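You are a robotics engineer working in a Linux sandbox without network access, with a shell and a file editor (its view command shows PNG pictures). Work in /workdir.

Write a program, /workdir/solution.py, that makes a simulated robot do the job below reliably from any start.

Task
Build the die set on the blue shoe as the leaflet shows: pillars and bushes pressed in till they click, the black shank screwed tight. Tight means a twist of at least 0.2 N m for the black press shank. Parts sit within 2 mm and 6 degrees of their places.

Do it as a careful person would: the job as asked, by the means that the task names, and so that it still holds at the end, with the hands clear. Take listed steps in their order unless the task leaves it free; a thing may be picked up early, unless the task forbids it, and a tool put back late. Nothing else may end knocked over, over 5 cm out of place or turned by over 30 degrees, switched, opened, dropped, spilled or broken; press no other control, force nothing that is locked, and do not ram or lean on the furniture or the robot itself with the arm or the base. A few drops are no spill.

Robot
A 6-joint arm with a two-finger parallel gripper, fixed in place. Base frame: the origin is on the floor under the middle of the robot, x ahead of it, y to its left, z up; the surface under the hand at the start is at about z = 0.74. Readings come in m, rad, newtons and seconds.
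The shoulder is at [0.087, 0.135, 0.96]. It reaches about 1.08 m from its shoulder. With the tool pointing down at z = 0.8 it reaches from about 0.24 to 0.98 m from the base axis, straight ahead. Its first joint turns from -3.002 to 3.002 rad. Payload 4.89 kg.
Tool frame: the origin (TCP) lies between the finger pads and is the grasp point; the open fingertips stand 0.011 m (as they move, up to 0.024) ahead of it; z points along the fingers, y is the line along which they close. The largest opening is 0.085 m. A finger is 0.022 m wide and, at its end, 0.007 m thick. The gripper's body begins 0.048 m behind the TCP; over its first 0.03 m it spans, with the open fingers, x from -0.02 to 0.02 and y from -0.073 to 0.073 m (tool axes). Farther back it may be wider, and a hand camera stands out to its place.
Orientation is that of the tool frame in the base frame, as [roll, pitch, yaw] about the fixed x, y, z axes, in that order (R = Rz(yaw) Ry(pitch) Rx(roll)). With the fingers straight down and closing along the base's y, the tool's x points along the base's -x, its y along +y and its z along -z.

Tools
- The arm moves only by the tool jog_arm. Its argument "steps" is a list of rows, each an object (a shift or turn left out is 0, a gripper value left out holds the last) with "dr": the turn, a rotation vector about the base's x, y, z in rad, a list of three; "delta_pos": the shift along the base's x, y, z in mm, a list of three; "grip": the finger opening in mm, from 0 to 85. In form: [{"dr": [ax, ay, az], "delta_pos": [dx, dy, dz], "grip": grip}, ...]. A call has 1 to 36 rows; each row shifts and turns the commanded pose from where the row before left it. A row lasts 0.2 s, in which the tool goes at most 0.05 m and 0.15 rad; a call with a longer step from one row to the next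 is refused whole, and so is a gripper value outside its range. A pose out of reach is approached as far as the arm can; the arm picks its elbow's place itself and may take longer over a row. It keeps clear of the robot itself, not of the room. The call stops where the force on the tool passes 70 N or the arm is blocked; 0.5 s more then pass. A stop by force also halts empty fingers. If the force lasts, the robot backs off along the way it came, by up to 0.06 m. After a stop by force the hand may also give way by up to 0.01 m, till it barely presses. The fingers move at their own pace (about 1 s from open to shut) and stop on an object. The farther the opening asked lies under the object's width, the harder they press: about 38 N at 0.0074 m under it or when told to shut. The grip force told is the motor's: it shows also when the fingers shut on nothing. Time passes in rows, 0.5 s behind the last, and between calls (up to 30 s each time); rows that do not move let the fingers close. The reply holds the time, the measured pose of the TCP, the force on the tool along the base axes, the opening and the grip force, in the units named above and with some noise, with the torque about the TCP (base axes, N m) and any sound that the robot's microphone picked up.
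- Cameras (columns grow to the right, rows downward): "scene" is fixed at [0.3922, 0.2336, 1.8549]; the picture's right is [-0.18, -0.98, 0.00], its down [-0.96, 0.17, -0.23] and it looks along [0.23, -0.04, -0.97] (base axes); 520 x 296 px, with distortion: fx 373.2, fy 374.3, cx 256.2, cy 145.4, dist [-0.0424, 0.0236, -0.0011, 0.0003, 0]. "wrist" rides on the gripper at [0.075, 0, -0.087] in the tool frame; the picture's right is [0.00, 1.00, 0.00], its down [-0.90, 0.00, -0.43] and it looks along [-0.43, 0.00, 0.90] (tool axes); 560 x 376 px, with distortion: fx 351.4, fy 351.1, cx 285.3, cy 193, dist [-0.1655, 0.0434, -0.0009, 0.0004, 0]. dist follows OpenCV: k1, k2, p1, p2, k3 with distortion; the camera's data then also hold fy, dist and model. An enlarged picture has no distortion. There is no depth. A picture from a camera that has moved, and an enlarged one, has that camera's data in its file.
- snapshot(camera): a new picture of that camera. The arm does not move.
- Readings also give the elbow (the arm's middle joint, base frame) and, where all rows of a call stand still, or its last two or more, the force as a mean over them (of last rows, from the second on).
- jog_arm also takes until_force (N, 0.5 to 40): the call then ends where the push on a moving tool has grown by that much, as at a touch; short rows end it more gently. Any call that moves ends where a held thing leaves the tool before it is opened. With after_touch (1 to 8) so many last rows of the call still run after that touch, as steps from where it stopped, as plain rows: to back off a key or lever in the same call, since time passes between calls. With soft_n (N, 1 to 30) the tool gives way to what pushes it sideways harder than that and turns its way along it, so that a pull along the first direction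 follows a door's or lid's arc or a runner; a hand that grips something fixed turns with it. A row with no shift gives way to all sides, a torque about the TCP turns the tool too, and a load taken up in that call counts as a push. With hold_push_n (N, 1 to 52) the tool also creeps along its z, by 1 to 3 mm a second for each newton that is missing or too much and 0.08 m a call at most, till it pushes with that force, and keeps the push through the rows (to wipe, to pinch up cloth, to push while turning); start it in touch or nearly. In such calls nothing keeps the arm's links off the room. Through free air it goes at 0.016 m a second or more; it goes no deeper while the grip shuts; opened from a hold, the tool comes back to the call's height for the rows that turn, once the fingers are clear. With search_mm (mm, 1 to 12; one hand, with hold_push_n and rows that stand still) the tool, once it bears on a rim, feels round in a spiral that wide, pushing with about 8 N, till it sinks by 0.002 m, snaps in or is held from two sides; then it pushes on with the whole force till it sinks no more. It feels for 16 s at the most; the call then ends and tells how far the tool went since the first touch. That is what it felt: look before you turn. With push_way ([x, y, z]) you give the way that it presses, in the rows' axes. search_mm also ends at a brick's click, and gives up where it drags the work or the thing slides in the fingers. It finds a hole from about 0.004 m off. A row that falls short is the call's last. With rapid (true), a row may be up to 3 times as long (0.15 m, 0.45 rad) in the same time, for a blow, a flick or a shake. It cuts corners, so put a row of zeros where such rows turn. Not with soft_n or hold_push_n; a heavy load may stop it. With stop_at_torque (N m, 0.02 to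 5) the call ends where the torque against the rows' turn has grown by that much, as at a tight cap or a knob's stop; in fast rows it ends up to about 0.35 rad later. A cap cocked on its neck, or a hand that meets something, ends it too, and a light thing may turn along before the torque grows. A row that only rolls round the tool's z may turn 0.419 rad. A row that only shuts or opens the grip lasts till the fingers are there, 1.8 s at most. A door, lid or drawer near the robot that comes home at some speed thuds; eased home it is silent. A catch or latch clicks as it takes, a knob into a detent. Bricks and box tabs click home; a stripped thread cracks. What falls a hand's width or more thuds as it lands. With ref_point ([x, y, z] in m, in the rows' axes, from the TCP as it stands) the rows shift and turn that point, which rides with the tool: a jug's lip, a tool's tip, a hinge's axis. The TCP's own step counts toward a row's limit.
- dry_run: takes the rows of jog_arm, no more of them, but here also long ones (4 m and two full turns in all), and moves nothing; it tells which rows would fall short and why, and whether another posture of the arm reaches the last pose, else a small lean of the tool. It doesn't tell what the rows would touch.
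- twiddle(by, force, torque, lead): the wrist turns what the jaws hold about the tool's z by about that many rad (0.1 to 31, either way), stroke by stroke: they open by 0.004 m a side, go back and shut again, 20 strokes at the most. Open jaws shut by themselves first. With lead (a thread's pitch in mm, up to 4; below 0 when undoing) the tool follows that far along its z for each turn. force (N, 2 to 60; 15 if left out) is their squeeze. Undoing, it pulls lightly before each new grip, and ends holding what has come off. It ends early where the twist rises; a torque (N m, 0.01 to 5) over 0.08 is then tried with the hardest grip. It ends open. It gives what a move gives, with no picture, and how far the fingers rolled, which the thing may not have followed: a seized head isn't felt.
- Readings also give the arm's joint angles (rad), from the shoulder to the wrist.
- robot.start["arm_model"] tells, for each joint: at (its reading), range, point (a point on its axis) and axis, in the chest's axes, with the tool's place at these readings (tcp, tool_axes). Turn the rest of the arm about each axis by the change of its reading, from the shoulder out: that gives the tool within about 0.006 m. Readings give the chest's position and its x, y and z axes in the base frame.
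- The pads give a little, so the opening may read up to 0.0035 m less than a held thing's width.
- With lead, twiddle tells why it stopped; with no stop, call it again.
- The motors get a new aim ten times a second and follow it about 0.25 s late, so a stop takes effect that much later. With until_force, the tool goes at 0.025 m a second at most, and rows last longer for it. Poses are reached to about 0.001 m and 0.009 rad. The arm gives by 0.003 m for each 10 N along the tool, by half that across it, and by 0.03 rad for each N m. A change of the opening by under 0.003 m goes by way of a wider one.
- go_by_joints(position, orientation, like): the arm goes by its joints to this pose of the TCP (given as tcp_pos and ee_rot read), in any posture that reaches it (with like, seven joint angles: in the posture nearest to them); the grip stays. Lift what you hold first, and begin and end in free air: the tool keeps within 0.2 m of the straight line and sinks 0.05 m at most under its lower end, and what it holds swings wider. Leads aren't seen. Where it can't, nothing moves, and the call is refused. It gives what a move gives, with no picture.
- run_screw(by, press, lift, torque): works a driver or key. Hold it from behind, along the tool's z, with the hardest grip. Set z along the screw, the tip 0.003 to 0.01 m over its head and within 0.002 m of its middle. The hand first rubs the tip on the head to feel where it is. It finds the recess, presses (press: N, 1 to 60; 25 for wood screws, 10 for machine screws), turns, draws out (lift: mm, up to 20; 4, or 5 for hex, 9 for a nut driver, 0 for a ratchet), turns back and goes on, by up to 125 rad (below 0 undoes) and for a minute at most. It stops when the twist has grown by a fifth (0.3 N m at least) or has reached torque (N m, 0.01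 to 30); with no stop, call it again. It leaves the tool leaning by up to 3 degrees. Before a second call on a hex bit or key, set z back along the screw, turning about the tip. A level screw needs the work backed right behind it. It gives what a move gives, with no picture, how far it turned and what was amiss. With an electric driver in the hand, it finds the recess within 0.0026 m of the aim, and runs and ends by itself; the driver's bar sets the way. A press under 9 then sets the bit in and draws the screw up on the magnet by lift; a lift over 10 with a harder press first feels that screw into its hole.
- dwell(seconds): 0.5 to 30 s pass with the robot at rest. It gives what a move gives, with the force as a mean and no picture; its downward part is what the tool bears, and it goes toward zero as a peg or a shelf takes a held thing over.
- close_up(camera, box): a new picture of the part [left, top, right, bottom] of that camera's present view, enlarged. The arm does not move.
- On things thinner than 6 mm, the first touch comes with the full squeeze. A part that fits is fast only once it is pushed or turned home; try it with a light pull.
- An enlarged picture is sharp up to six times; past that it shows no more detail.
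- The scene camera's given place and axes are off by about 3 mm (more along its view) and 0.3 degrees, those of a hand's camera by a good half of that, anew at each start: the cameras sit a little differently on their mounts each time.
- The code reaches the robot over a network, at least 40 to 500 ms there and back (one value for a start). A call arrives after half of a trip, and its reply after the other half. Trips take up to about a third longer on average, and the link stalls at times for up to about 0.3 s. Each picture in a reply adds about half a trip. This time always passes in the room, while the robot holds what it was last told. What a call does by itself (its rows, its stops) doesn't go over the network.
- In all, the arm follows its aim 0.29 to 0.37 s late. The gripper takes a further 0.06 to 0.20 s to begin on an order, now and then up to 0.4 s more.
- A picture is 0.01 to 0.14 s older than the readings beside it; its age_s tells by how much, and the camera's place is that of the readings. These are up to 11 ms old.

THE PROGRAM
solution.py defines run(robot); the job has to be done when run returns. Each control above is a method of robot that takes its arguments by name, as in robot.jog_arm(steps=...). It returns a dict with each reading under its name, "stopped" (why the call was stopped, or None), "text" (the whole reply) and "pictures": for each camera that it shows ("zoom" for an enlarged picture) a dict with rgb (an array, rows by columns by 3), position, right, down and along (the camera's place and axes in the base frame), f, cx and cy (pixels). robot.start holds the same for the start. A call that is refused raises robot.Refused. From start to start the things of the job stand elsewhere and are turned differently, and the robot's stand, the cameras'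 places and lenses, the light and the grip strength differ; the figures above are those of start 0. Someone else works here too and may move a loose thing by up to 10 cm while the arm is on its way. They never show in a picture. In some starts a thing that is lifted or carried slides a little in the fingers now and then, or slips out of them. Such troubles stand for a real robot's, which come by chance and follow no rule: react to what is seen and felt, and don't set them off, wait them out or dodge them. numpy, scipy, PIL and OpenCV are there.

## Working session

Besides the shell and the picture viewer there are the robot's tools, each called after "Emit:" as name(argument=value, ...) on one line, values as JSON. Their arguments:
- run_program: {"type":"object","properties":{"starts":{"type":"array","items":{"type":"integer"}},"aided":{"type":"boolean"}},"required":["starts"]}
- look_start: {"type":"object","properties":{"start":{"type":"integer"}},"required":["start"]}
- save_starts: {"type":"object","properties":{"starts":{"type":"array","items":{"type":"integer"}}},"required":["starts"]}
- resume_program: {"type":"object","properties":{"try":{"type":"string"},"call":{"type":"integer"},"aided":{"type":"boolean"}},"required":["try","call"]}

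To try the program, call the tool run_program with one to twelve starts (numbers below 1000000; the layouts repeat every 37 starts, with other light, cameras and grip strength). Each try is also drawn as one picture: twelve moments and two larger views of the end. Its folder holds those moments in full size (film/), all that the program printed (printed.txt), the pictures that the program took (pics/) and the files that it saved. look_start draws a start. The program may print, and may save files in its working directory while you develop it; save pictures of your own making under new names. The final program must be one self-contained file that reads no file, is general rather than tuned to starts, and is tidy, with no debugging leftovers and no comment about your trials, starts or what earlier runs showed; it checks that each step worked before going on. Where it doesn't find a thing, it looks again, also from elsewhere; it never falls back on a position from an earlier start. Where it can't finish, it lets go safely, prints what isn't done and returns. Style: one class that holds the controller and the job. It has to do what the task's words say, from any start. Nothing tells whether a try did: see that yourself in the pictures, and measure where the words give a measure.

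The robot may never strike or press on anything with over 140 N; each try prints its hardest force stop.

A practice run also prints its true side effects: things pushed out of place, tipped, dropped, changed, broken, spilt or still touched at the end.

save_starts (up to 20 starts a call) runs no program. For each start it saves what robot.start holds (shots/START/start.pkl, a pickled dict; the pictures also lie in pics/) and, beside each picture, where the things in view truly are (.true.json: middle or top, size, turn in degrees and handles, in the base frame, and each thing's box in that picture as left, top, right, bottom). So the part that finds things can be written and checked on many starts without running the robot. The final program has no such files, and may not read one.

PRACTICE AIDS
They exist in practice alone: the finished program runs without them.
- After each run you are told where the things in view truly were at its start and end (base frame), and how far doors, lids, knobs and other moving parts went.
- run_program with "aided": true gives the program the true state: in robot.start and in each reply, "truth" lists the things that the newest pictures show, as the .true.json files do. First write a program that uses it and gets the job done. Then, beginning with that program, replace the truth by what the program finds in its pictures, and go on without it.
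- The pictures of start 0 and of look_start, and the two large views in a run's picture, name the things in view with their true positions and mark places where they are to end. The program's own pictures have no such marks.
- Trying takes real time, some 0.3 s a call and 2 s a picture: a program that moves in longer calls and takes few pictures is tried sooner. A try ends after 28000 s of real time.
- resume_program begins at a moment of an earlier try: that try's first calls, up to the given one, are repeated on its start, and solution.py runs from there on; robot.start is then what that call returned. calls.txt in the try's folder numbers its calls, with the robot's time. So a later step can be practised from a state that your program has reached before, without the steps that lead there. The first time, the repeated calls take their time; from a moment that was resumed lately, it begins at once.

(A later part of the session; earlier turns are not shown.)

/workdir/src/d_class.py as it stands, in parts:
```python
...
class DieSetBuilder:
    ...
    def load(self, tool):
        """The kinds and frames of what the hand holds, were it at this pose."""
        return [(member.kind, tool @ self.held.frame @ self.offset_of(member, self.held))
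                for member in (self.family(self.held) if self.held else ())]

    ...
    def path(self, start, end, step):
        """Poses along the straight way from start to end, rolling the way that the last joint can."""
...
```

View /workdir/runs/045_start121/film.png

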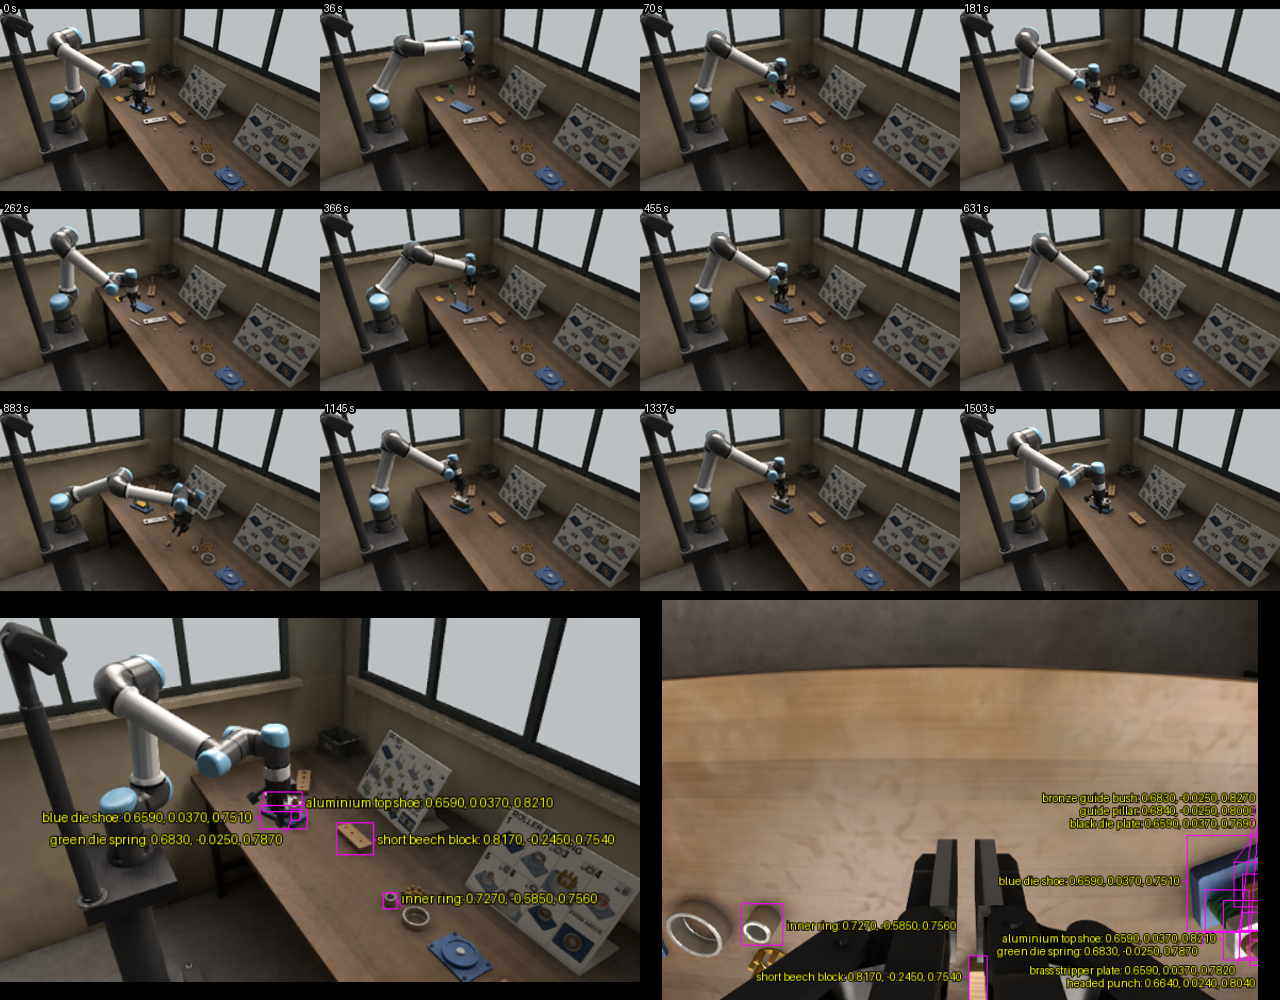

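Emit:
run_program(starts=[20,21,22,23,24,25,26,27,28,29])

```text
start 20: the program ran to its end; ended at 1187 s after 746 calls; force stops 0; side effects: none; picture: runs/046_start20/film.png
truly, at the start (base frame, m): blue die shoe middle [0.637, 0.05, 0.751], turned -129.0 degrees; steel dowel middle [0.85, 0.224, 0.772], turned -87.0 degrees; steel dowel middle [0.853, 0.18, 0.772], turned -87.0 degrees; black die plate middle [0.852, 0.507, 0.747], turned 90.0 degrees; brass stripper plate middle [0.696, 0.31, 0.746], turned 151.0 degrees; aluminium top shoe middle [0.823, -0.422, 0.749], turned -159.0 degrees; round die insert middle [0.528, -0.402, 0.747], turned 46.0 degrees; green die spring middle [0.639, 0.233, 0.765], turned 0.0 degrees; headed punch middle [0.696, -0.113, 0.765], turned -135.0 degrees; round die insert middle [0.694, -0.335, 0.747], turned -164.0 degrees; green die spring middle [0.774, 0.423, 0.765], turned 113.0 degrees; headed punch middle [0.868, -0.243, 0.765], turned 64.0 degrees; guide pillar middle [0.845, 0.316, 0.806], turned -87.0 degrees; guide pillar middle [0.847, 0.27, 0.806], turned -87.0 degrees; bronze guide bush middle [0.587, -0.238, 0.753], turned -38.0 degrees; bronze guide bush middle [0.829, -0.33, 0.753], turned 24.0 degrees
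truly, at the end (base frame, m): blue die shoe middle [0.637, 0.05, 0.751], turned -129.0 degrees; steel dowel middle [0.647, 0.085, 0.772], turned -78.0 degrees; black die plate middle [0.637, 0.05, 0.769], turned 51.0 degrees; brass stripper plate middle [0.637, 0.05, 0.782], turned -129.0 degrees; aluminium top shoe middle [0.637, 0.05, 0.821], turned -129.0 degrees; green die spring middle [0.595, -0.001, 0.787], turned 7.0 degrees; green die spring middle [0.678, 0.101, 0.787], turned 118.0 degrees; guide pillar middle [0.679, 0.101, 0.8], turned -81.0 degrees; guide pillar middle [0.595, -0.001, 0.8], turned -80.0 degrees; bronze guide bush middle [0.595, -0.001, 0.827], turned 11.0 degrees; bronze guide bush middle [0.679, 0.101, 0.827], turned 14.0 degrees; black press shank middle [0.637, 0.05, 0.847], turned 3.0 degrees
The die set is built.

start 21: the program ran to its end; ended at 2134 s after 1100 calls; force stops 6, the hardest at 70 N; side effects: none; picture: runs/046_start21/film.png
truly, at the start (base frame, m): blue die shoe middle [0.604, 0.09, 0.751], turned -97.0 degrees; steel dowel middle [0.837, 0.189, 0.772], turned -95.0 degrees; black die plate middle [0.755, -0.037, 0.747], turned 124.0 degrees; brass stripper plate middle [0.696, 0.342, 0.746], turned 106.0 degrees; aluminium top shoe middle [0.494, -0.121, 0.749], turned -80.0 degrees; green die spring middle [0.564, 0.384, 0.765], turned 89.0 degrees; headed punch middle [0.69, 0.136, 0.765], turned 16.0 degrees; round die insert middle [0.614, -0.351, 0.747], turned -101.0 degrees; green die spring middle [0.447, 0.139, 0.765], turned 159.0 degrees; headed punch middle [0.535, -0.411, 0.765], turned 42.0 degrees; guide pillar middle [0.845, 0.28, 0.806], turned -95.0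 degrees; guide pillar middle [0.841, 0.235, 0.806], turned -95.0 degrees; bronze guide bush middle [0.787, -0.355, 0.753], turned 38.0 degrees; bronze guide bush middle [0.699, -0.45, 0.753], turned -115.0 degrees; black press shank middle [0.661, -0.076, 0.766], turned 10.0 degrees
truly, at the end (base frame, m): blue die shoe middle [0.604, 0.091, 0.751], turned -97.0 degrees; steel dowel middle [0.594, 0.126, 0.772], turned -108.0 degrees; black die plate middle [0.604, 0.091, 0.769], turned 83.0 degrees; brass stripper plate middle [0.604, 0.091, 0.782], turned 83.0 degrees; aluminium top shoe middle [0.604, 0.091, 0.821], turned -97.0 degrees; green die spring middle [0.612, 0.156, 0.787], turned 61.0 degrees; green die spring middle [0.597, 0.025, 0.787], turned 151.0 degrees; guide pillar middle [0.612, 0.156, 0.8], turned -97.0 degrees; guide pillar middle [0.596, 0.025, 0.8], turned -132.0 degrees; bronze guide bush middle [0.612, 0.156, 0.827], turned 31.0 degrees; bronze guide bush middle [0.596, 0.025, 0.827], turned -136.0 degrees; black press shank middle [0.604, 0.091, 0.847], turned 18.0 degrees
Setback: the dowel stopped 10 mm above its seat.
Setback: the insert is not where it was seen.
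Setback: the fingers did not close on the insert.
Setback: the shank has slipped out of the fingers.
The die set is built.

start 22: the program ran to its end; ended at 1036 s after 713 calls; force stops 0; side effects: none; picture: runs/046_start22/film.png
truly, at the start (base frame, m): blue die shoe middle [0.904, -0.005, 0.751], turned -114.0 degrees; steel dowel middle [0.883, 0.195, 0.772], turned -89.0 degrees; steel dowel middle [0.884, 0.151, 0.772], turned -89.0 degrees; black die plate middle [0.757, 0.065, 0.747], turned -115.0 degrees; brass stripper plate middle [0.733, 0.176, 0.746], turned -163.0 degrees; aluminium top shoe middle [0.61, -0.098, 0.749], turned 44.0 degrees; round die insert middle [0.802, -0.286, 0.747], turned -2.0 degrees; green die spring middle [0.862, 0.406, 0.765], turned 129.0 degrees; headed punch middle [0.586, -0.381, 0.765], turned -95.0 degrees; round die insert middle [0.741, -0.421, 0.747], turned 77.0 degrees; green die spring middle [0.971, 0.16, 0.765], turned 173.0 degrees; headed punch middle [0.959, -0.309, 0.765], turned 58.0 degrees; guide pillar middle [0.881, 0.287, 0.806], turned -89.0 degrees; guide pillar middle [0.882, 0.241, 0.806], turned -89.0 degrees; bronze guide bush middle [0.951, -0.161, 0.753], turned 133.0 degrees; bronze guide bush middle [0.967, -0.22, 0.753], turned -147.0 degrees
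truly, at the end (base frame, m): blue die shoe middle [0.904, -0.005, 0.751], turned -114.0 degrees; brass stripper plate middle [0.903, -0.006, 0.782], turned -114.0 degrees; aluminium top shoe middle [0.904, -0.005, 0.821], turned 65.0 degrees; green die spring middle [0.876, -0.066, 0.787], turned -46.0 degrees; green die spring middle [0.931, 0.055, 0.787], turned 179.0 degrees; guide pillar middle [0.931, 0.055, 0.8], turned -83.0 degrees; guide pillar middle [0.876, -0.065, 0.8], turned -83.0 degrees; bronze guide bush middle [0.876, -0.065, 0.827], turned 167.0 degrees; bronze guide bush middle [0.931, 0.054, 0.827], turned -67.0 degrees; black press shank middle [0.904, -0.005, 0.847], turned 102.0 degrees
The die set is built.

start 23: the program ran to its end; ended at 1546 s after 916 calls; force stops 0; side effects: none; picture: runs/046_start23/film.png
truly, at the start (base frame, m): blue die shoe middle [0.673, 0.093, 0.751], turned -33.0 degrees; black die plate middle [0.498, 0.047, 0.747], turned -26.0 degrees; brass stripper plate middle [0.576, 0.469, 0.746], turned 43.0 degrees; aluminium top shoe middle [0.545, -0.175, 0.749], turned 42.0 degrees; round die insert middle [0.811, -0.345, 0.747], turned -103.0 degrees; green die spring middle [0.643, 0.301, 0.765], turned -8.0 degrees; headed punch middle [0.811, 0.047, 0.765], turned 43.0 degrees; round die insert middle [0.871, -0.177, 0.747], turned 151.0 degrees; green die spring middle [0.575, 0.247, 0.765], turned -126.0 degrees; headed punch middle [0.62, -0.352, 0.765], turned 111.0 degrees; guide pillar middle [0.819, 0.421, 0.806], turned -107.0 degrees; guide pillar middle [0.805, 0.377, 0.806], turned -107.0 degrees; bronze guide bush middle [0.757, -0.314, 0.753], turned -7.0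 degrees; bronze guide bush middle [0.691, -0.258, 0.753], turned -150.0 degrees; black press shank middle [0.846, 0.109, 0.766], turned 147.0 degrees
truly, at the end (base frame, m): blue die shoe middle [0.673, 0.093, 0.751], turned -33.0 degrees; black die plate middle [0.673, 0.093, 0.769], turned -33.0 degrees; brass stripper plate middle [0.674, 0.093, 0.782], turned -32.0 degrees; aluminium top shoe middle [0.674, 0.093, 0.821], turned -33.0 degrees; green die spring middle [0.618, 0.129, 0.787], turned -3.0 degrees; green die spring middle [0.729, 0.058, 0.787], turned 56.0 degrees; guide pillar middle [0.618, 0.129, 0.8], turned -65.0 degrees; guide pillar middle [0.729, 0.058, 0.8], turned -76.0 degrees; bronze guide bush middle [0.729, 0.057, 0.827], turned -144.0 degrees; bronze guide bush middle [0.618, 0.129, 0.827], turned 132.0 degrees; black press shank middle [0.674, 0.093, 0.847], turned 155.0 degrees
Setback: the pillar has slipped out of the fingers.
Setback: the fingers did not close on the pillar.
Setback: the pillar is not where it was seen.
Setback: the fingers did not close on the pillar.
Setback: the fingers did not close on the pillar.
The die set is built.

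start 24: the program ran to its end; ended at 1233 s after 682 calls; force stops 0; side effects: none; picture: runs/046_start24/film.png
truly, at the start (base frame, m): blue die shoe middle [0.673, 0.036, 0.751], turned 6.0 degrees; black die plate middle [0.727, -0.102, 0.747], turned -180.0 degrees; brass stripper plate middle [0.732, 0.18, 0.746], turned -79.0 degrees; aluminium top shoe middle [0.606, -0.234, 0.749], turned 154.0 degrees; round die insert middle [0.522, -0.504, 0.747], turned 125.0 degrees; green die spring middle [0.638, 0.382, 0.765], turned 179.0 degrees; headed punch middle [0.838, 0.096, 0.765], turned -46.0 degrees; round die insert middle [0.689, -0.344, 0.747], turned 70.0 degrees; green die spring middle [0.462, 0.108, 0.765], turned -98.0 degrees; headed punch middle [0.827, 0.06, 0.765], turned 106.0 degrees; guide pillar middle [0.828, 0.314, 0.806], turned -90.0 degrees; guide pillar middle [0.828, 0.268, 0.806], turned -90.0 degrees; bronze guide bush middle [0.501, -0.339, 0.753], turned 37.0 degrees; bronze guide bush middle [0.84, -0.338, 0.753], turned 64.0 degrees; black press shank middle [0.582, -0.369, 0.766], turned -86.0 degrees; short beech block middle [0.767, -0.245, 0.754], turned -90.0 degrees
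truly, at the end (base frame, m): blue die shoe middle [0.673, 0.036, 0.751], turned 6.0 degrees; black die plate middle [0.673, 0.036, 0.769], turned -174.0 degrees; brass stripper plate middle [0.673, 0.036, 0.782], turned -174.0 degrees; aluminium top shoe middle [0.673, 0.036, 0.821], turned -175.0 degrees; green die spring middle [0.739, 0.043, 0.787], turned 125.0 degrees; green die spring middle [0.608, 0.029, 0.787], turned -91.0 degrees; guide pillar middle [0.739, 0.042, 0.8], turned -85.0 degrees; bronze guide bush middle [0.739, 0.042, 0.827], turned 87.0 degrees; black press shank middle [0.673, 0.036, 0.847], turned -114.0 degrees; short beech block middle [0.767, -0.245, 0.754], turned -90.0 degrees; inner ring middle [0.677, -0.585, 0.756], turned -90.0 degrees; brass cage middle [0.767, -0.6, 0.752], turned -90.0 degrees
The die set is built.

start 25: the program ran to its end; ended at 1202 s after 684 calls; force stops 0; side effects: none; picture: runs/046_start25/film.png
truly, at the start (base frame, m): blue die shoe middle [0.627, -0.153, 0.751], turned 175.0 degrees; steel dowel middle [0.755, 0.01, 0.772], turned -102.0 degrees; steel dowel middle [0.746, -0.033, 0.772], turned -102.0 degrees; black die plate middle [0.578, 0.041, 0.747], turned -105.0 degrees; brass stripper plate middle [0.593, 0.15, 0.746], turned -178.0 degrees; aluminium top shoe middle [0.591, -0.323, 0.749], turned 154.0 degrees; round die insert middle [0.516, -0.525, 0.747], turned -10.0 degrees; green die spring middle [0.712, 0.188, 0.765], turned 88.0 degrees; headed punch middle [0.777, -0.118, 0.765], turned 14.0 degrees; round die insert middle [0.702, -0.425, 0.747], turned 122.0 degrees; green die spring middle [0.637, 0.262, 0.765], turned 19.0 degrees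; headed punch middle [0.841, -0.187, 0.765], turned 30.0 degrees; guide pillar middle [0.774, 0.1, 0.806], turned -102.0 degrees; guide pillar middle [0.765, 0.055, 0.806], turned -102.0 degrees; bronze guide bush middle [0.697, -0.609, 0.753], turned -160.0 degrees; bronze guide bush middle [0.892, -0.551, 0.753], turned 164.0 degrees
truly, at the end (base frame, m): blue die shoe middle [0.627, -0.153, 0.751], turned 175.0 degrees; steel dowel middle [0.662, -0.142, 0.772], turned 164.0 degrees; black die plate middle [0.627, -0.153, 0.769], turned 175.0 degrees; brass stripper plate middle [0.627, -0.153, 0.782], turned 175.0 degrees; aluminium top shoe middle [0.627, -0.153, 0.821], turned 175.0 degrees; green die spring middle [0.561, -0.147, 0.787], turned -97.0 degrees; green die spring middle [0.692, -0.158, 0.787], turned 15.0 degrees; guide pillar middle [0.561, -0.147, 0.8], turned -107.0 degrees; guide pillar middle [0.693, -0.158, 0.8], turned -107.0 degrees; bronze guide bush middle [0.693, -0.159, 0.827], turned -131.0 degrees; bronze guide bush middle [0.561, -0.147, 0.827], turned -141.0 degrees; black press shank middle [0.627, -0.153, 0.847], turned -154.0 degrees; drilled beech block middle [0.76, 0.034, 0.754], turned -102.0 degrees
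The die set is built.

start 26: the program ran to its end; ended at 1163 s after 761 calls; force stops 0; side effects: none; picture: runs/046_start26/film.png
truly, at the start (base frame, m): blue die shoe middle [0.757, -0.038, 0.751], turned 173.0 degrees; steel dowel middle [0.66, 0.15, 0.772], turned -90.0 degrees; steel dowel middle [0.66, 0.106, 0.772], turned -90.0 degrees; black die plate middle [0.466, 0.131, 0.747], turned 42.0 degrees; brass stripper plate middle [0.759, 0.08, 0.746], turned -10.0 degrees; aluminium top shoe middle [0.502, -0.062, 0.749], turned 63.0 degrees; round die insert middle [0.603, -0.574, 0.747], turned -82.0 degrees; green die spring middle [0.575, 0.218, 0.765], turned -16.0 degrees; headed punch middle [0.822, -0.172, 0.765], turned 87.0 degrees; round die insert middle [0.592, -0.234, 0.747], turned -130.0 degrees; green die spring middle [0.656, 0.343, 0.765], turned -171.0 degrees; headed punch middle [0.606, -0.132, 0.765], turned -3.0 degrees; guide pillar middle [0.66, 0.242, 0.806], turned -90.0 degrees; guide pillar middle [0.66, 0.196, 0.806], turned -90.0 degrees; bronze guide bush middle [0.641, -0.457, 0.753], turned -169.0 degrees; bronze guide bush middle [0.576, -0.361, 0.753], turned -76.0 degrees
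truly, at the end (base frame, m): blue die shoe middle [0.757, -0.038, 0.751], turned 173.0 degrees; steel dowel middle [0.722, -0.048, 0.772], turned -96.0 degrees; black die plate middle [0.757, -0.039, 0.769], turned -7.0 degrees; brass stripper plate middle [0.757, -0.038, 0.782], turned -7.0 degrees; aluminium top shoe middle [0.757, -0.038, 0.821], turned -7.0 degrees; green die spring middle [0.822, -0.047, 0.787], turned -31.0 degrees; green die spring middle [0.692, -0.031, 0.787], turned -178.0 degrees; guide pillar middle [0.692, -0.03, 0.8], turned -103.0 degrees; guide pillar middle [0.823, -0.046, 0.8], turned -98.0 degrees; bronze guide bush middle [0.823, -0.047, 0.827], turned 125.0 degrees; bronze guide bush middle [0.692, -0.03, 0.827], turned -143.0 degrees; black press shank middle [0.757, -0.038, 0.847], turned 84.0 degrees; short beech block middle [0.717, -0.295, 0.754], turned -90.0 degrees; inner ring middle [0.627, -0.635, 0.756], turned -90.0 degrees
Setback: the spring stopped 5 mm above its seat.
The die set is built.

start 27: the program ran to its end; ended at 1032 s after 715 calls; force stops 0; side effects: none; picture: runs/046_start27/film.png
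truly, at the start (base frame, m): blue die shoe middle [0.627, -0.112, 0.751], turned -17.0 degrees; steel dowel middle [0.789, 0.094, 0.772], turned -88.0 degrees; black die plate middle [0.933, 0.206, 0.747], turned 44.0 degrees; brass stripper plate middle [0.835, -0.116, 0.746], turned -158.0 degrees; aluminium top shoe middle [0.547, -0.527, 0.749], turned -69.0 degrees; round die insert middle [0.779, -0.462, 0.747], turned 36.0 degrees; green die spring middle [0.643, 0.086, 0.765], turned -72.0 degrees; headed punch middle [0.845, -0.502, 0.765], turned -7.0 degrees; round die insert middle [0.807, -0.509, 0.747], turned -51.0 degrees; green die spring middle [0.578, 0.173, 0.765], turned -122.0 degrees; headed punch middle [0.736, -0.254, 0.765], turned -27.0 degrees; guide pillar middle [0.785, 0.229, 0.806], turned -88.0 degrees; guide pillar middle [0.786, 0.183, 0.806], turned -88.0 degrees; bronze guide bush middle [0.574, -0.235, 0.753], turned -178.0 degrees; bronze guide bush middle [0.652, -0.565, 0.753], turned 2.0 degrees; black press shank middle [0.906, -0.225, 0.766], turned 91.0 degrees
truly, at the end (base frame, m): blue die shoe middle [0.628, -0.112, 0.751], turned -17.0 degrees; steel dowel middle [0.591, -0.115, 0.772], turned -95.0 degrees; black die plate middle [0.627, -0.112, 0.769], turned -16.0 degrees; brass stripper plate middle [0.628, -0.112, 0.782], turned -17.0 degrees; aluminium top shoe middle [0.628, -0.112, 0.821], turned -17.0 degrees; green die spring middle [0.565, -0.093, 0.787], turned -75.0 degrees; green die spring middle [0.69, -0.131, 0.787], turned -123.0 degrees; guide pillar middle [0.564, -0.093, 0.8], turned -90.0 degrees; guide pillar middle [0.691, -0.131, 0.8], turned -90.0 degrees; bronze guide bush middle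 [0.691, -0.131, 0.827], turned -121.0 degrees; bronze guide bush middle [0.565, -0.092, 0.827], turned 58.0 degrees; black press shank middle [0.628, -0.112, 0.847], turned 72.0 degrees; short beech block middle [0.817, -0.345, 0.754], turned -90.0 degrees
Setback: the top has slipped out of the fingers.
The die set is built.

start 28: the program ran to its end; ended at 1149 s after 721 calls; force stops 0; side effects: none; picture: runs/046_start28/film.png
truly, at the start (base frame, m): blue die shoe middle [0.692, -0.052, 0.751], turned 136.0 degrees; steel dowel middle [0.891, 0.15, 0.772], turned -90.0 degrees; steel dowel middle [0.891, 0.106, 0.772], turned -90.0 degrees; black die plate middle [0.88, 0.358, 0.747], turned -46.0 degrees; brass stripper plate middle [0.73, 0.116, 0.746], turned 83.0 degrees; aluminium top shoe middle [0.74, -0.296, 0.749], turned -92.0 degrees; round die insert middle [0.682, -0.386, 0.747], turned -174.0 degrees; green die spring middle [0.735, 0.22, 0.765], turned -91.0 degrees; headed punch middle [0.893, -0.348, 0.765], turned -147.0 degrees; round die insert middle [0.539, -0.351, 0.747], turned -2.0 degrees; green die spring middle [0.646, 0.258, 0.765], turned -12.0 degrees; headed punch middle [0.906, -0.228, 0.765], turned -147.0 degrees; guide pillar middle [0.891, 0.242, 0.806], turned -90.0 degrees; guide pillar middle [0.891, 0.196, 0.806], turned -90.0 degrees; bronze guide bush middle [0.588, -0.247, 0.753], turned -140.0 degrees; bronze guide bush middle [0.942, -0.42, 0.753], turned -179.0 degrees
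truly, at the end (base frame, m): blue die shoe middle [0.692, -0.052, 0.751], turned 136.0 degrees; black die plate middle [0.692, -0.052, 0.769], turned -44.0 degrees; brass stripper plate middle [0.691, -0.052, 0.782], turned 136.0 degrees; aluminium top shoe middle [0.692, -0.052, 0.821], turned -44.0 degrees; green die spring middle [0.645, -0.007, 0.787], turned 90.0 degrees; green die spring middle [0.739, -0.099, 0.787], turned -12.0 degrees; guide pillar middle [0.645, -0.006, 0.8], turned -90.0 degrees; guide pillar middle [0.739, -0.098, 0.8], turned -89.0 degrees; bronze guide bush middle [0.739, -0.098, 0.827], turned 75.0 degrees; bronze guide bush middle [0.645, -0.006, 0.827], turned -134.0 degrees; black press shank middle [0.692, -0.052, 0.847], turned 170.0 degrees; short beech block middle [0.817, -0.295, 0.754], turned -90.0 degrees; drilled beech block middle [0.891, 0.174, 0.754], turned -90.0 degrees
Setback: the bush has slipped out of the fingers.
The die set is built.

start 29: the program ran to its end; ended at 999 s after 677 calls; force stops 0; side effects: none; picture: runs/046_start29/film.png
truly, at the start (base frame, m): blue die shoe middle [0.501, 0.143, 0.751], turned 5.0 degrees; steel dowel middle [0.787, 0.156, 0.772], turned -68.0 degrees; black die plate middle [0.63, 0.252, 0.747], turned -166.0 degrees; brass stripper plate middle [0.625, 0.384, 0.746], turned -93.0 degrees; aluminium top shoe middle [0.511, -0.378, 0.749], turned 41.0 degrees; green die spring middle [0.634, 0.497, 0.765], turned -79.0 degrees; headed punch middle [0.646, -0.268, 0.765], turned 9.0 degrees; green die spring middle [0.796, 0.485, 0.765], turned -88.0 degrees; headed punch middle [0.694, -0.367, 0.765], turned 107.0 degrees; guide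 pillar middle [0.753, 0.241, 0.806], turned -68.0 degrees; guide pillar middle [0.77, 0.198, 0.806], turned -68.0 degrees; bronze guide bush middle [0.809, -0.017, 0.753], turned -144.0 degrees; bronze guide bush middle [0.484, -0.143, 0.753], turned -121.0 degrees; black press shank middle [0.593, 0.002, 0.766], turned 68.0 degrees
truly, at the end (base frame, m): blue die shoe middle [0.501, 0.142, 0.751], turned 6.0 degrees; steel dowel middle [0.533, 0.159, 0.772], turned -32.0 degrees; black die plate middle [0.501, 0.142, 0.769], turned -174.0 degrees; brass stripper plate middle [0.501, 0.142, 0.782], turned -174.0 degrees; aluminium top shoe middle [0.501, 0.142, 0.821], turned 5.0 degrees; green die spring middle [0.435, 0.135, 0.787], turned -134.0 degrees; green die spring middle [0.567, 0.148, 0.787], turned -126.0 degrees; guide pillar middle [0.435, 0.136, 0.8], turned -63.0 degrees; guide pillar middle [0.567, 0.148, 0.8], turned -62.0 degrees; bronze guide bush middle [0.567, 0.148, 0.827], turned 177.0 degrees; bronze guide bush middle [0.435, 0.136, 0.827], turned -146.0 degrees; black press shank middle [0.501, 0.142, 0.847], turned 74.0 degrees
The die set is built.
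```

```bash
cd /workdir; cmp solution.py old/sol_046_final.py && echo same; ls runs/046_start21 | head; head -5 runs/046_start21/calls.txt; grep -n -i "stop\|force" runs/046_start21/calls.txt | head -20; cat runs/046_start21/printed.txt
```

```text
same
calls.txt
film
film.png
pics
printed.txt
solution.py
1 2.6 s jog_arm
2 3.0 s snapshot
3 5.9 s jog_arm
4 6.3 s snapshot
5 8.7 s jog_arm
Setback: the dowel stopped 10 mm above its seat.
Setback: the insert is not where it was seen.
Setback: the fingers did not close on the insert.
Setback: the shank has slipped out of the fingers.
The die set is built.
```

View /workdir/runs/046_start21/film.png

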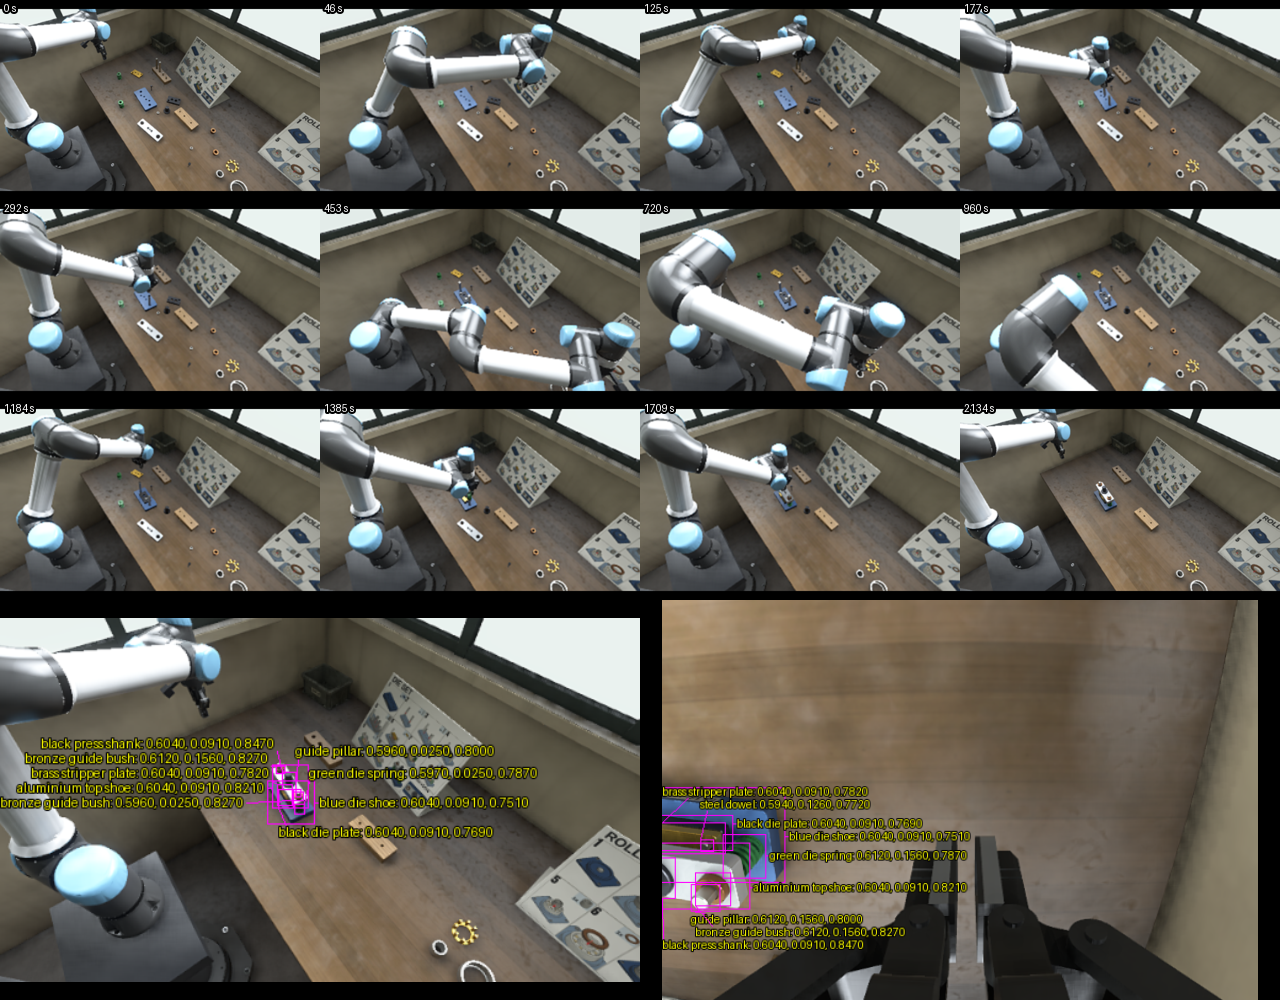

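```bash
cd /workdir; awk '{print $4}' runs/046_start21/calls.txt | sort | uniq -c; awk '{d=$2-p; p=$2; if (d>8) print $0, d}' runs/046_start21/calls.txt | head -60; ls runs/046_start21/pics | wc -l; ls runs/046_start21/pics | head -8; cat runs/046_start21/pics/$(ls runs/046_start21/pics | grep json | sed -n 5p); cat mos.py
```

```text
    216 close_up
    741 jog_arm
    141 snapshot
      2 twiddle
37 65.8 s jog_arm 13.2
49 111.5 s jog_arm 27.6
130 248.7 s jog_arm 17.3
254 447.0 s jog_arm 9.8
293 517.2 s jog_arm 14.4
305 549.2 s jog_arm 8.4
309 561.2 s jog_arm 8.5
353 647.6 s jog_arm 16.7
357 664.2 s jog_arm 13.9
411 765.7 s jog_arm 15.1
415 778.9 s jog_arm 9.7
459 863.8 s jog_arm 14.5
466 889.4 s jog_arm 10.3
470 901.7 s jog_arm 8.8
501 959.7 s jog_arm 12.4
505 973.7 s jog_arm 10.6
510 993.6 s jog_arm 9
514 1006.5 s jog_arm 9.5
559 1092.0 s jog_arm 15.5
568 1119.4 s jog_arm 8.4
598 1174.8 s jog_arm 12.9
606 1196.8 s jog_arm 8.9
614 1220.7 s jog_arm 9.8
618 1236.3 s jog_arm 8.3
975 1839.6 s jog_arm 20.5
999 1941.8 s twiddle 67.4
1000 1971.0 s twiddle 29.2
718
000_scene.json
000_scene.png
000_wrist.json
000_wrist.png
002_wrist.json
002_wrist.png
005_wrist.json
005_wrist.png
{"position": [0.4401, -0.0234, 1.1185], "right": [-0.0039, 1.0, 0.0007], "down": [0.957, 0.0036, 0.2899], "along": [0.2899, 0.0018, -0.957], "f": 351.4, "cx": 285.3, "cy": 193.0, "fy": 351.1, "dist": [-0.1655, 0.0434, -0.0009, 0.0004, 0], "model": "radial", "age_s": 0.021}import cv2,sys,glob,numpy as np
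def mos(files,cols,out,scale=1.0,rot=False,label=True):
    ims=[]
    for f in files:
        im=cv2.imread(f) if isinstance(f,str) else f
        if rot: im=im[::-1,::-1].copy()
        if scale!=1: im=cv2.resize(im,None,fx=scale,fy=scale,interpolation=cv2.INTER_CUBIC if scale>1 else cv2.INTER_AREA)
        if label and isinstance(f,str): cv2.putText(im,f.split('/')[-1][:-4],(4,16),0,0.5,(0,0,255),1)
        ims.append(im)
    h=max(i.shape[0] for i in ims); w=max(i.shape[1] for i in ims)
    rows=(len(ims)+cols-1)//cols
    M=np.zeros((rows*h,cols*w,3),np.uint8)
    for k,i in enumerate(ims): M[k//cols*h:k//cols*h+i.shape[0],k%cols*w:k%cols*w+i.shape[1]]=i
    cv2.imwrite(out,M)
if __name__=='__main__':
    mos(sys.argv[4:],int(sys.argv[2]),sys.argv[1],float(sys.argv[3]))
```

```bash
cd /workdir; python3 - <<'E'
import json,glob,os
T={int(l.split()[0]):l.split()[1] for l in open('runs/046_start21/calls.txt')}
for f in sorted(glob.glob('runs/046_start21/pics/*_wrist.json'),key=lambda f:int(os.path.basename(f).split('_')[0])):
    n=int(os.path.basename(f).split('_')[0]); j=json.load(open(f))
    if n>230: print(n,[round(x,2) for x in j['position']],[round(x,1) for x in j['along']],end=' | ')
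E
```

```text
268 [0.63, 0.01, 0.91] [-0.2, 0.4, -0.9] | 302 [0.63, -0.63, 1.16] [-0.1, 0.1, -1.0] | 304 [0.6, -0.78, 1.16] [-0.0, 0.1, -1.0] | 306 [0.6, -0.78, 1.17] [-0.0, 0.1, -1.0] | 308 [0.6, -0.78, 1.16] [-0.0, 0.1, -1.0] | 310 [0.6, -0.78, 1.16] [-0.0, 0.1, -1.0] | 312 [0.6, -0.78, 1.16] [-0.0, 0.1, -1.0] | 315 [0.62, -0.59, 1.17] [-0.1, 0.1, -1.0] | 317 [0.62, -0.41, 1.16] [-0.1, 0.1, -1.0] | 319 [0.62, -0.22, 1.16] [-0.1, 0.1, -1.0] | 321 [0.65, -0.02, 1.16] [-0.1, 0.0, -1.0] | 323 [0.76, -0.03, 1.16] [-0.0, 0.2, -1.0] | 325 [0.73, -0.22, 1.16] [0.1, 0.1, -1.0] | 327 [0.73, -0.41, 1.17] [0.1, 0.1, -1.0] | 329 [0.73, -0.6, 1.17] [0.1, 0.1, -1.0] | 331 [0.66, -0.74, 1.16] [0.1, 0.1, -1.0] | 360 [0.32, 0.32, 1.28] [-0.2, -0.2, -0.9] | 362 [0.31, 0.11, 1.28] [-0.3, 0.0, -0.9] | 364 [0.3, -0.08, 1.28] [-0.3, 0.1, -0.9] | 366 [0.3, -0.26, 1.28] [-0.3, 0.1, -0.9] | 368 [0.3, -0.44, 1.28] [-0.3, 0.1, -0.9] | 370 [0.27, -0.62, 1.28] [-0.2, 0.3, -0.9] | 372 [0.42, -0.62, 1.28] [-0.2, 0.2, -1.0] | 374 [0.44, -0.44, 1.28] [-0.3, 0.1, -1.0] | 376 [0.45, -0.26, 1.28] [-0.3, 0.1, -1.0] | 378 [0.45, -0.08, 1.29] [-0.3, 0.1, -1.0] | 380 [0.46, 0.1, 1.29] [-0.3, 0.0, -1.0] | 383 [0.47, 0.31, 1.29] [-0.2, -0.2, -1.0] | 385 [0.61, 0.3, 1.29] [-0.2, -0.1, -1.0] | 387 [0.6, 0.1, 1.29] [-0.2, 0.0, -1.0] | 389 [0.59, -0.08, 1.29] [-0.2, 0.1, -1.0] | 391 [0.59, -0.26, 1.29] [-0.2, 0.1, -1.0] | 393 [0.56, -0.43, 1.29] [-0.2, 0.1, -1.0] | 395 [0.47, -0.55, 1.29] [-0.1, 0.2, -1.0] | 427 [0.48, 0.22, 1.11] [0.3, 0.3, -0.9] | 429 [0.46, 0.08, 1.11] [0.4, 0.0, -0.9] | 431 [0.46, -0.1, 1.11] [0.4, 0.0, -0.9] | 433 [0.46, -0.28, 1.11] [0.4, 0.0, -0.9] | 436 [0.46, -0.44, 1.11] [0.4, -0.2, -0.9] | 438 [0.6, -0.44, 1.1] [0.4, -0.2, -0.9] | 440 [0.59, -0.28, 1.11] [0.5, -0.0, -0.9] | 442 [0.59, -0.1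, 1.1] [0.5, -0.0, -0.9] | 444 [0.59, 0.09, 1.1] [0.5, -0.0, -0.9] | 446 [0.61, 0.22, 1.1] [0.3, 0.3, -0.9] | 448 [0.73, 0.21, 1.09] [0.4, 0.4, -0.8] | 450 [0.71, 0.09, 1.09] [0.6, 0.0, -0.8] | 452 [0.71, -0.1, 1.09] [0.6, 0.0, -0.8] | 454 [0.71, -0.28, 1.09] [0.6, 0.0, -0.8] | 456 [0.66, -0.4, 1.09] [0.5, -0.2, -0.8] | 471 [0.47, 0.28, 1.12] [0.2, 0.2, -1.0] | 473 [0.44, 0.14, 1.12] [0.3, 0.1, -1.0] | 475 [0.44, -0.02, 1.12] [0.3, -0.0, -1.0] | 478 [0.44, -0.2, 1.12] [0.3, -0.0, -1.0] | 480 [0.44, -0.36, 1.12] [0.3, -0.1, -1.0] | 482 [0.45, -0.52, 1.12] [0.2, -0.2, -1.0] | 484 [0.59, -0.51, 1.11] [0.3, -0.2, -0.9] | 486 [0.58, -0.36, 1.11] [0.3, -0.1, -0.9] | 488 [0.58, -0.2, 1.11] [0.3, 0.0, -0.9] | 490 [0.58, -0.02, 1.11] [0.3, 0.0, -0.9] | 492 [0.58, 0.14, 1.12] [0.3, 0.1, -0.9] | 494 [0.61, 0.28, 1.11] [0.2, 0.3, -0.9] | 496 [0.75, 0.27, 1.1] [0.2, 0.4, -0.9] | 498 [0.73, 0.14, 1.11] [0.4, 0.1, -0.9] | 500 [0.72, -0.02, 1.11] [0.4, -0.0, -0.9] | 502 [0.72, -0.19, 1.11] [0.4, -0.0, -0.9] | 504 [0.7, -0.35, 1.11] [0.4, -0.1, -0.9] | 506 [0.65, -0.44, 1.11] [0.4, -0.2, -0.9] | 521 [0.48, 0.22, 1.11] [0.3, 0.3, -0.9] | 523 [0.46, 0.09, 1.11] [0.4, -0.0, -0.9] | 526 [0.46, -0.1, 1.11] [0.4, -0.0, -0.9] | 528 [0.46, -0.28, 1.11] [0.4, -0.0, -0.9] | 530 [0.47, -0.44, 1.11] [0.3, -0.2, -0.9] | 532 [0.6, -0.44, 1.1] [0.4, -0.2, -0.9] | 534 [0.59, -0.29, 1.11] [0.5, -0.0, -0.9] | 536 [0.59, -0.1, 1.1] [0.5, -0.0, -0.9] | 538 [0.59, 0.08, 1.1] [0.5, -0.0, -0.9] | 540 [0.61, 0.22, 1.11] [0.4, 0.3, -0.9] | 542 [0.74, 0.21, 1.09] [0.4, 0.4, -0.8] | 544 [0.71, 0.08, 1.09] [0.6, 0.0, -0.8] | 546 [0.71, -0.1, 1.09] [0.6, 0.0, -0.8] | 548 [0.71, -0.29, 1.09] [0.6, 0.0, -0.8] | 550 [0.66, -0.4, 1.09] [0.5, -0.2, -0.8] | 576 [0.47, 0.28, 1.12] [0.2, 0.2, -1.0] | 578 [0.44, 0.14, 1.12]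 [0.3, 0.1, -1.0] | 580 [0.44, -0.02, 1.12] [0.3, 0.0, -1.0] | 582 [0.43, -0.2, 1.12] [0.3, 0.0, -1.0] | 584 [0.44, -0.36, 1.12] [0.3, -0.1, -1.0] | 586 [0.45, -0.52, 1.12] [0.2, -0.2, -1.0] | 588 [0.59, -0.51, 1.11] [0.3, -0.2, -0.9] | 590 [0.58, -0.36, 1.12] [0.3, -0.1, -0.9] | 592 [0.59, -0.2, 1.11] [0.3, -0.0, -0.9] | 594 [0.58, -0.02, 1.12] [0.3, -0.0, -0.9] | 596 [0.58, 0.14, 1.12] [0.3, 0.1, -0.9] | 598 [0.61, 0.28, 1.12] [0.2, 0.3, -0.9] | 600 [0.76, 0.27, 1.11] [0.2, 0.4, -0.9] | 603 [0.73, 0.14, 1.11] [0.4, 0.1, -0.9] | 605 [0.72, -0.02, 1.11] [0.4, 0.0, -0.9] | 607 [0.72, -0.2, 1.11] [0.4, 0.0, -0.9] | 609 [0.7, -0.35, 1.11] [0.4, -0.1, -0.9] | 611 [0.65, -0.44, 1.11] [0.4, -0.2, -0.9] | 622 [0.48, 0.22, 1.11] [0.3, 0.3, -0.9] | 625 [0.46, 0.08, 1.11] [0.4, -0.0, -0.9] | 627 [0.46, -0.1, 1.11] [0.4, -0.0, -0.9] | 629 [0.46, -0.29, 1.11] [0.4, -0.0, -0.9] | 631 [0.47, -0.44, 1.11] [0.3, -0.1, -0.9] | 633 [0.6, -0.44, 1.1] [0.4, -0.2, -0.9] | 635 [0.59, -0.29, 1.1] [0.5, -0.0, -0.9] | 637 [0.59, -0.1, 1.11] [0.5, -0.0, -0.9] | 639 [0.59, 0.09, 1.1] [0.5, -0.0, -0.9] | 641 [0.61, 0.22, 1.1] [0.3, 0.3, -0.9] | 643 [0.73, 0.21, 1.09] [0.4, 0.4, -0.8] | 645 [0.71, 0.09, 1.09] [0.6, 0.0, -0.8] | 647 [0.71, -0.1, 1.09] [0.6, -0.0, -0.8] | 649 [0.71, -0.29, 1.09] [0.6, -0.0, -0.8] | 651 [0.66, -0.4, 1.09] [0.5, -0.2, -0.8] | 694 [0.59, 0.18, 0.92] [0.1, -0.4, -0.9] | 890 [0.48, -0.04, 0.88] [0.1, -0.4, -0.9] | 894 [0.48, -0.04, 0.85] [0.1, -0.4, -0.9] | 896 [0.48, -0.04, 0.88] [0.1, -0.4, -0.9] | 900 [0.61, 0.17, 0.99] [-0.1, -0.4, -0.9] | 936 [0.61, 0.17, 0.92] [-0.0, -0.4, -0.9] | 
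```

```bash
cd /workdir; python3 - <<'E'
import json,glob,os
T={int(l.split()[0]):(l.split()[1],l.split()[3]) for l in open('runs/046_start21/calls.txt')}
P={}
for f in glob.glob('runs/046_start21/pics/*.json'):
    n=int(os.path.basename(f).split('_')[0]); j=json.load(open(f)); P[n]=j
for n in list(range(262,316))+list(range(330,361))+list(range(395,428)):
    j=P.get(n)
    if j: print(n,T[n],[round(x,3) for x in j['position']],[round(x,2) for x in j['along']],[round(x,2) for x in j['right']])
    else: print(n,T[n][0],end='; ')
E
sed -n 238,290p src/d_class.py
```

```text
262 458.8; 263 ('463.8', 'jog_arm') [0.659, -0.105, 0.89] [-0.31, 0.31, -0.9] [-0.71, -0.71, 0.0]
264 464.2; 265 ('466.8', 'jog_arm') [0.615, 0.014, 1.002] [-0.06, 0.43, -0.9] [-0.99, -0.15, -0.0]
266 467.1; 267 ('468.8', 'jog_arm') [0.632, 0.007, 0.912] [-0.18, 0.4, -0.9] [-0.92, -0.4, 0.0]
268 ('469.2', 'snapshot') [0.632, 0.007, 0.912] [-0.18, 0.4, -0.9] [-0.92, -0.4, 0.0]
269 470.8; 270 471.2; 271 472.8; 272 473.2; 273 474.9; 274 475.3; 275 478.0; 276 478.4; 277 ('481.1', 'jog_arm') [0.633, 0.009, 0.887] [-0.18, 0.39, -0.9] [-0.91, -0.41, 0.0]
278 481.5; 279 484.1; 280 484.5; 281 487.3; 282 487.7; 283 489.9; 284 490.3; 285 493.2; 286 493.6; 287 496.3; 288 496.7; 289 499.4; 290 ('499.8', 'snapshot') [0.64, 0.009, 0.976] [-0.21, 0.37, -0.9] [-0.87, -0.5, -0.0]
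291 502.4; 292 ('502.8', 'snapshot') [0.713, -0.733, 0.951] [0.0, 0.05, -1.0] [-1.0, -0.01, -0.0]
293 517.2; 294 ('517.6', 'close_up') [0.695, -0.732, 0.958] [0.05, 0.11, -0.99] [-0.93, 0.36, -0.0]
295 521.0; 296 521.4; 297 528.3; 298 ('528.7', 'close_up') [0.699, -0.717, 1.005] [0.05, 0.11, -0.99] [-0.93, 0.36, -0.0]
299 531.4; 300 ('531.8', 'close_up') [0.636, -0.696, 1.14] [-0.05, 0.11, -0.99] [-0.89, -0.45, -0.01]
301 537.3; 302 ('537.7', 'close_up') [0.626, -0.629, 1.165] [-0.09, 0.11, -0.99] [-0.88, -0.48, 0.03]
303 540.4; 304 ('540.8', 'close_up') [0.602, -0.78, 1.165] [-0.02, 0.14, -0.99] [-1.0, 0.08, 0.03]
305 549.2; 306 ('549.6', 'close_up') [0.601, -0.781, 1.165] [-0.01, 0.14, -0.99] [-1.0, 0.08, 0.03]
307 552.3; 308 ('552.7', 'close_up') [0.6, -0.783, 1.164] [-0.01, 0.14, -0.99] [-1.0, 0.08, 0.03]
309 561.2; 310 ('561.6', 'close_up') [0.599, -0.784, 1.164] [-0.01, 0.14, -0.99] [-1.0, 0.08, 0.03]
311 564.3; 312 ('564.7', 'close_up') [0.604, -0.783, 1.164] [-0.01, 0.13, -0.99] [-1.0, 0.08, 0.02]
313 569.1; 314 569.5; 315 ('572.2', 'jog_arm') [0.62, -0.593, 1.165] [-0.05, 0.12, -0.99] [-0.95, -0.31, 0.02]
330 598.5; 331 ('601.0', 'jog_arm') [0.659, -0.741, 1.163] [0.13, 0.07, -0.99] [-0.99, 0.08, -0.13]
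332 601.3; 333 603.8; 334 ('604.2', 'snapshot') [0.268, -0.286, 0.985] [-0.09, -0.2, -0.97] [0.61, 0.76, -0.22]
335 606.6; 336 ('607.0', 'snapshot') [0.227, -0.324, 1.092] [0.14, 0.07, -0.99] [-0.11, 0.99, 0.06]
337 609.4; 338 ('609.9', 'snapshot') [0.473, -0.117, 1.075] [-0.01, 0.14, -0.99] [-0.61, -0.79, -0.11]
339 612.7; 340 ('613.1', 'snapshot') [0.402, -0.132, 1.074] [0.1, 0.1, -0.99] [-0.99, -0.13, -0.11]
341 615.7; 342 ('616.1', 'snapshot') [0.449, -0.691, 1.152] [0.08, -0.12, -0.99] [0.1, 0.99, -0.11]
343 618.9; 344 ('619.3', 'snapshot') [0.412, -0.736, 1.153] [0.13, -0.03, -0.99] [-0.63, 0.77, -0.11]
345 621.8; 346 622.1; 347 ('624.6', 'jog_arm') [0.08, -0.568, 1.12] [-0.03, 0.19, -0.98] [-0.46, 0.87, 0.19]
348 625.0; 349 ('627.6', 'jog_arm') [0.056, -0.542, 1.12] [0.12, 0.16, -0.98] [0.29, 0.94, 0.19]
350 628.0; 351 ('630.5', 'jog_arm') [0.629, 0.268, 1.12] [0.15, 0.12, -0.98] [0.52, 0.83, 0.18]
352 630.9; 353 ('647.6', 'jog_arm') [0.643, 0.237, 1.121] [0.02, 0.2, -0.98] [-0.22, 0.96, 0.19]
354 648.0; 355 ('649.9', 'jog_arm') [0.531, 0.236, 1.121] [0.01, 0.2, -0.98] [-0.26, 0.95, 0.19]
356 650.3; 357 ('664.2', 'jog_arm') [0.513, 0.266, 1.121] [0.15, 0.13, -0.98] [0.48, 0.86, 0.19]
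358 664.6; 359 666.8; 360 ('667.2', 'close_up') [0.318, 0.316, 1.284] [-0.24, -0.23, -0.94] [-0.58, -0.74, 0.33]
395 ('728.9', 'jog_arm') [0.47, -0.55, 1.286] [-0.11, 0.17, -0.98] [-0.76, 0.62, 0.19]
396 729.4; 397 732.1; 398 ('732.5', 'snapshot') [0.353, 0.244, 1.197] [0.01, 0.32, -0.95] [-0.35, -0.89, -0.3]
399 735.4; 400 ('735.7', 'snapshot') [0.353, 0.238, 1.215] [0.02, 0.3, -0.95] [-0.37, -0.88, -0.29]
401 738.0; 402 ('738.4', 'snapshot') [0.327, 0.199, 1.207] [0.19, 0.51, -0.84] [-0.29, -0.79, -0.54]
403 741.2; 404 ('741.6', 'snapshot') [0.362, 0.19, 1.233] [-0.05, 0.54, -0.84] [0.08, -0.84, -0.54]
405 744.2; 406 744.6; 407 ('747.4', 'jog_arm') [0.34, 0.254, 1.145] [0.05, 0.31, -0.95] [-0.03, -0.95, -0.31]
408 747.8; 409 750.2; 410 750.6; 411 765.7; 412 766.1; 413 768.8; 414 769.2; 415 778.9; 416 779.3; 417 782.1; 418 782.5; 419 789.1; 420 789.5; 421 792.2; 422 792.6; 423 799.3; 424 ('799.7', 'snapshot') [0.52, 0.512, 0.901] [-0.07, 0.67, -0.74] [-0.99, -0.1, -0.0]
425 802.6; 426 803.0; 427 ('805.4', 'jog_arm') [0.48, 0.222, 1.111] [0.28, 0.26, -0.92] [-0.67, 0.74, 0.0]
            self.say('hindered')  #D
            self.check_grip()
            raise Setback('the arm was stopped on its way')

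    # ---------------------------------------------------------------- seeing

    def view_of(self, picture):
        """A picture with its camera. The camera's place is steadier than one reading, so it sets the tool's."""
        axes = Rotation.from_matrix(np.c_[picture['right'], picture['down'], picture['along']]).as_matrix()
        frame = pose(picture['position'], axes)
        self.mountings.append(inverse(self.tool) @ frame)
        mean = np.mean(self.mountings, axis=0)
        self.mounting = pose(mean[:3, 3], Rotation.from_matrix(mean[:3, :3]).as_matrix())
        self.tool = frame @ inverse(self.mounting)
        return Record(frame=frame, centre=np.array([picture['cx'], picture['cy']]), dist=picture.get('dist'),
                      focal=np.array([picture['f'], picture.get('fy', picture['f'])]),
                      rgb=picture['rgb'],  #D
                      image=np.log(picture['rgb'].astype(np.float32) + 25), size=np.array(picture['rgb'].shape[1::-1]),
                      fingers=hand_bodies(self.tool, self.opening)[:10], cache={},
                      known=np.zeros(picture['rgb'].shape[:2], np.uint8),
                      load=[(at, solids(kind)) for kind, at in self.load(self.tool)])

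    def camera(self, view):
        return view.frame @ pose(self.mount_error[:3], turn(self.mount_error[3:]))

    def project(self, view, points):
        camera = self.camera(view)
        local = (points - camera[:3, 3]) @ camera[:3, :3]
        flat = local[..., :2] / np.maximum(local[..., 2:], 1e-3)
        if view.dist is not None:
            k1, k2, p1, p2, k3 = view.dist
            x, y = flat[..., 0], flat[..., 1]
            r2 = np.minimum(x * x + y * y, 2)
            gain = 1 + r2 * (k1 + r2 * (k2 + r2 * k3))
            flat = np.stack([x * gain + 2 * p1 * x * y + p2 * (r2 + 2 * x * x),
                             y * gain + p1 * (r2 + 2 * y * y) + 2 * p2 * x * y], -1)
        return flat * view.focal + view.centre

    def foresee(self, tool, points):
        """Where points would lie in the hand camera's picture."""
        self.lens.frame = tool @ self.mounting
        return self.project(self.lens, points)

    def look(self, points=None, margin=8 * MM):
        """A picture from the hand camera, enlarged round the points if any are given."""
        if points is not None:
            pixels = np.vstack([self.foresee(self.tool, points + margin * axis) for axis in (*np.eye(3), *-np.eye(3))])
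            size = self.lens.size
            pixels = np.clip(pixels, 0, size)
            share = np.clip((np.ptp(pixels, axis=0) / size).max(), 1 / 5, 1)
            corner = np.clip((pixels.min(0) + pixels.max(0) - share * size) / 2, 0, (1 - share) * size)
            if share < 0.9:
                box = [*corner.tolist(), *(corner + share * size).tolist()]
```

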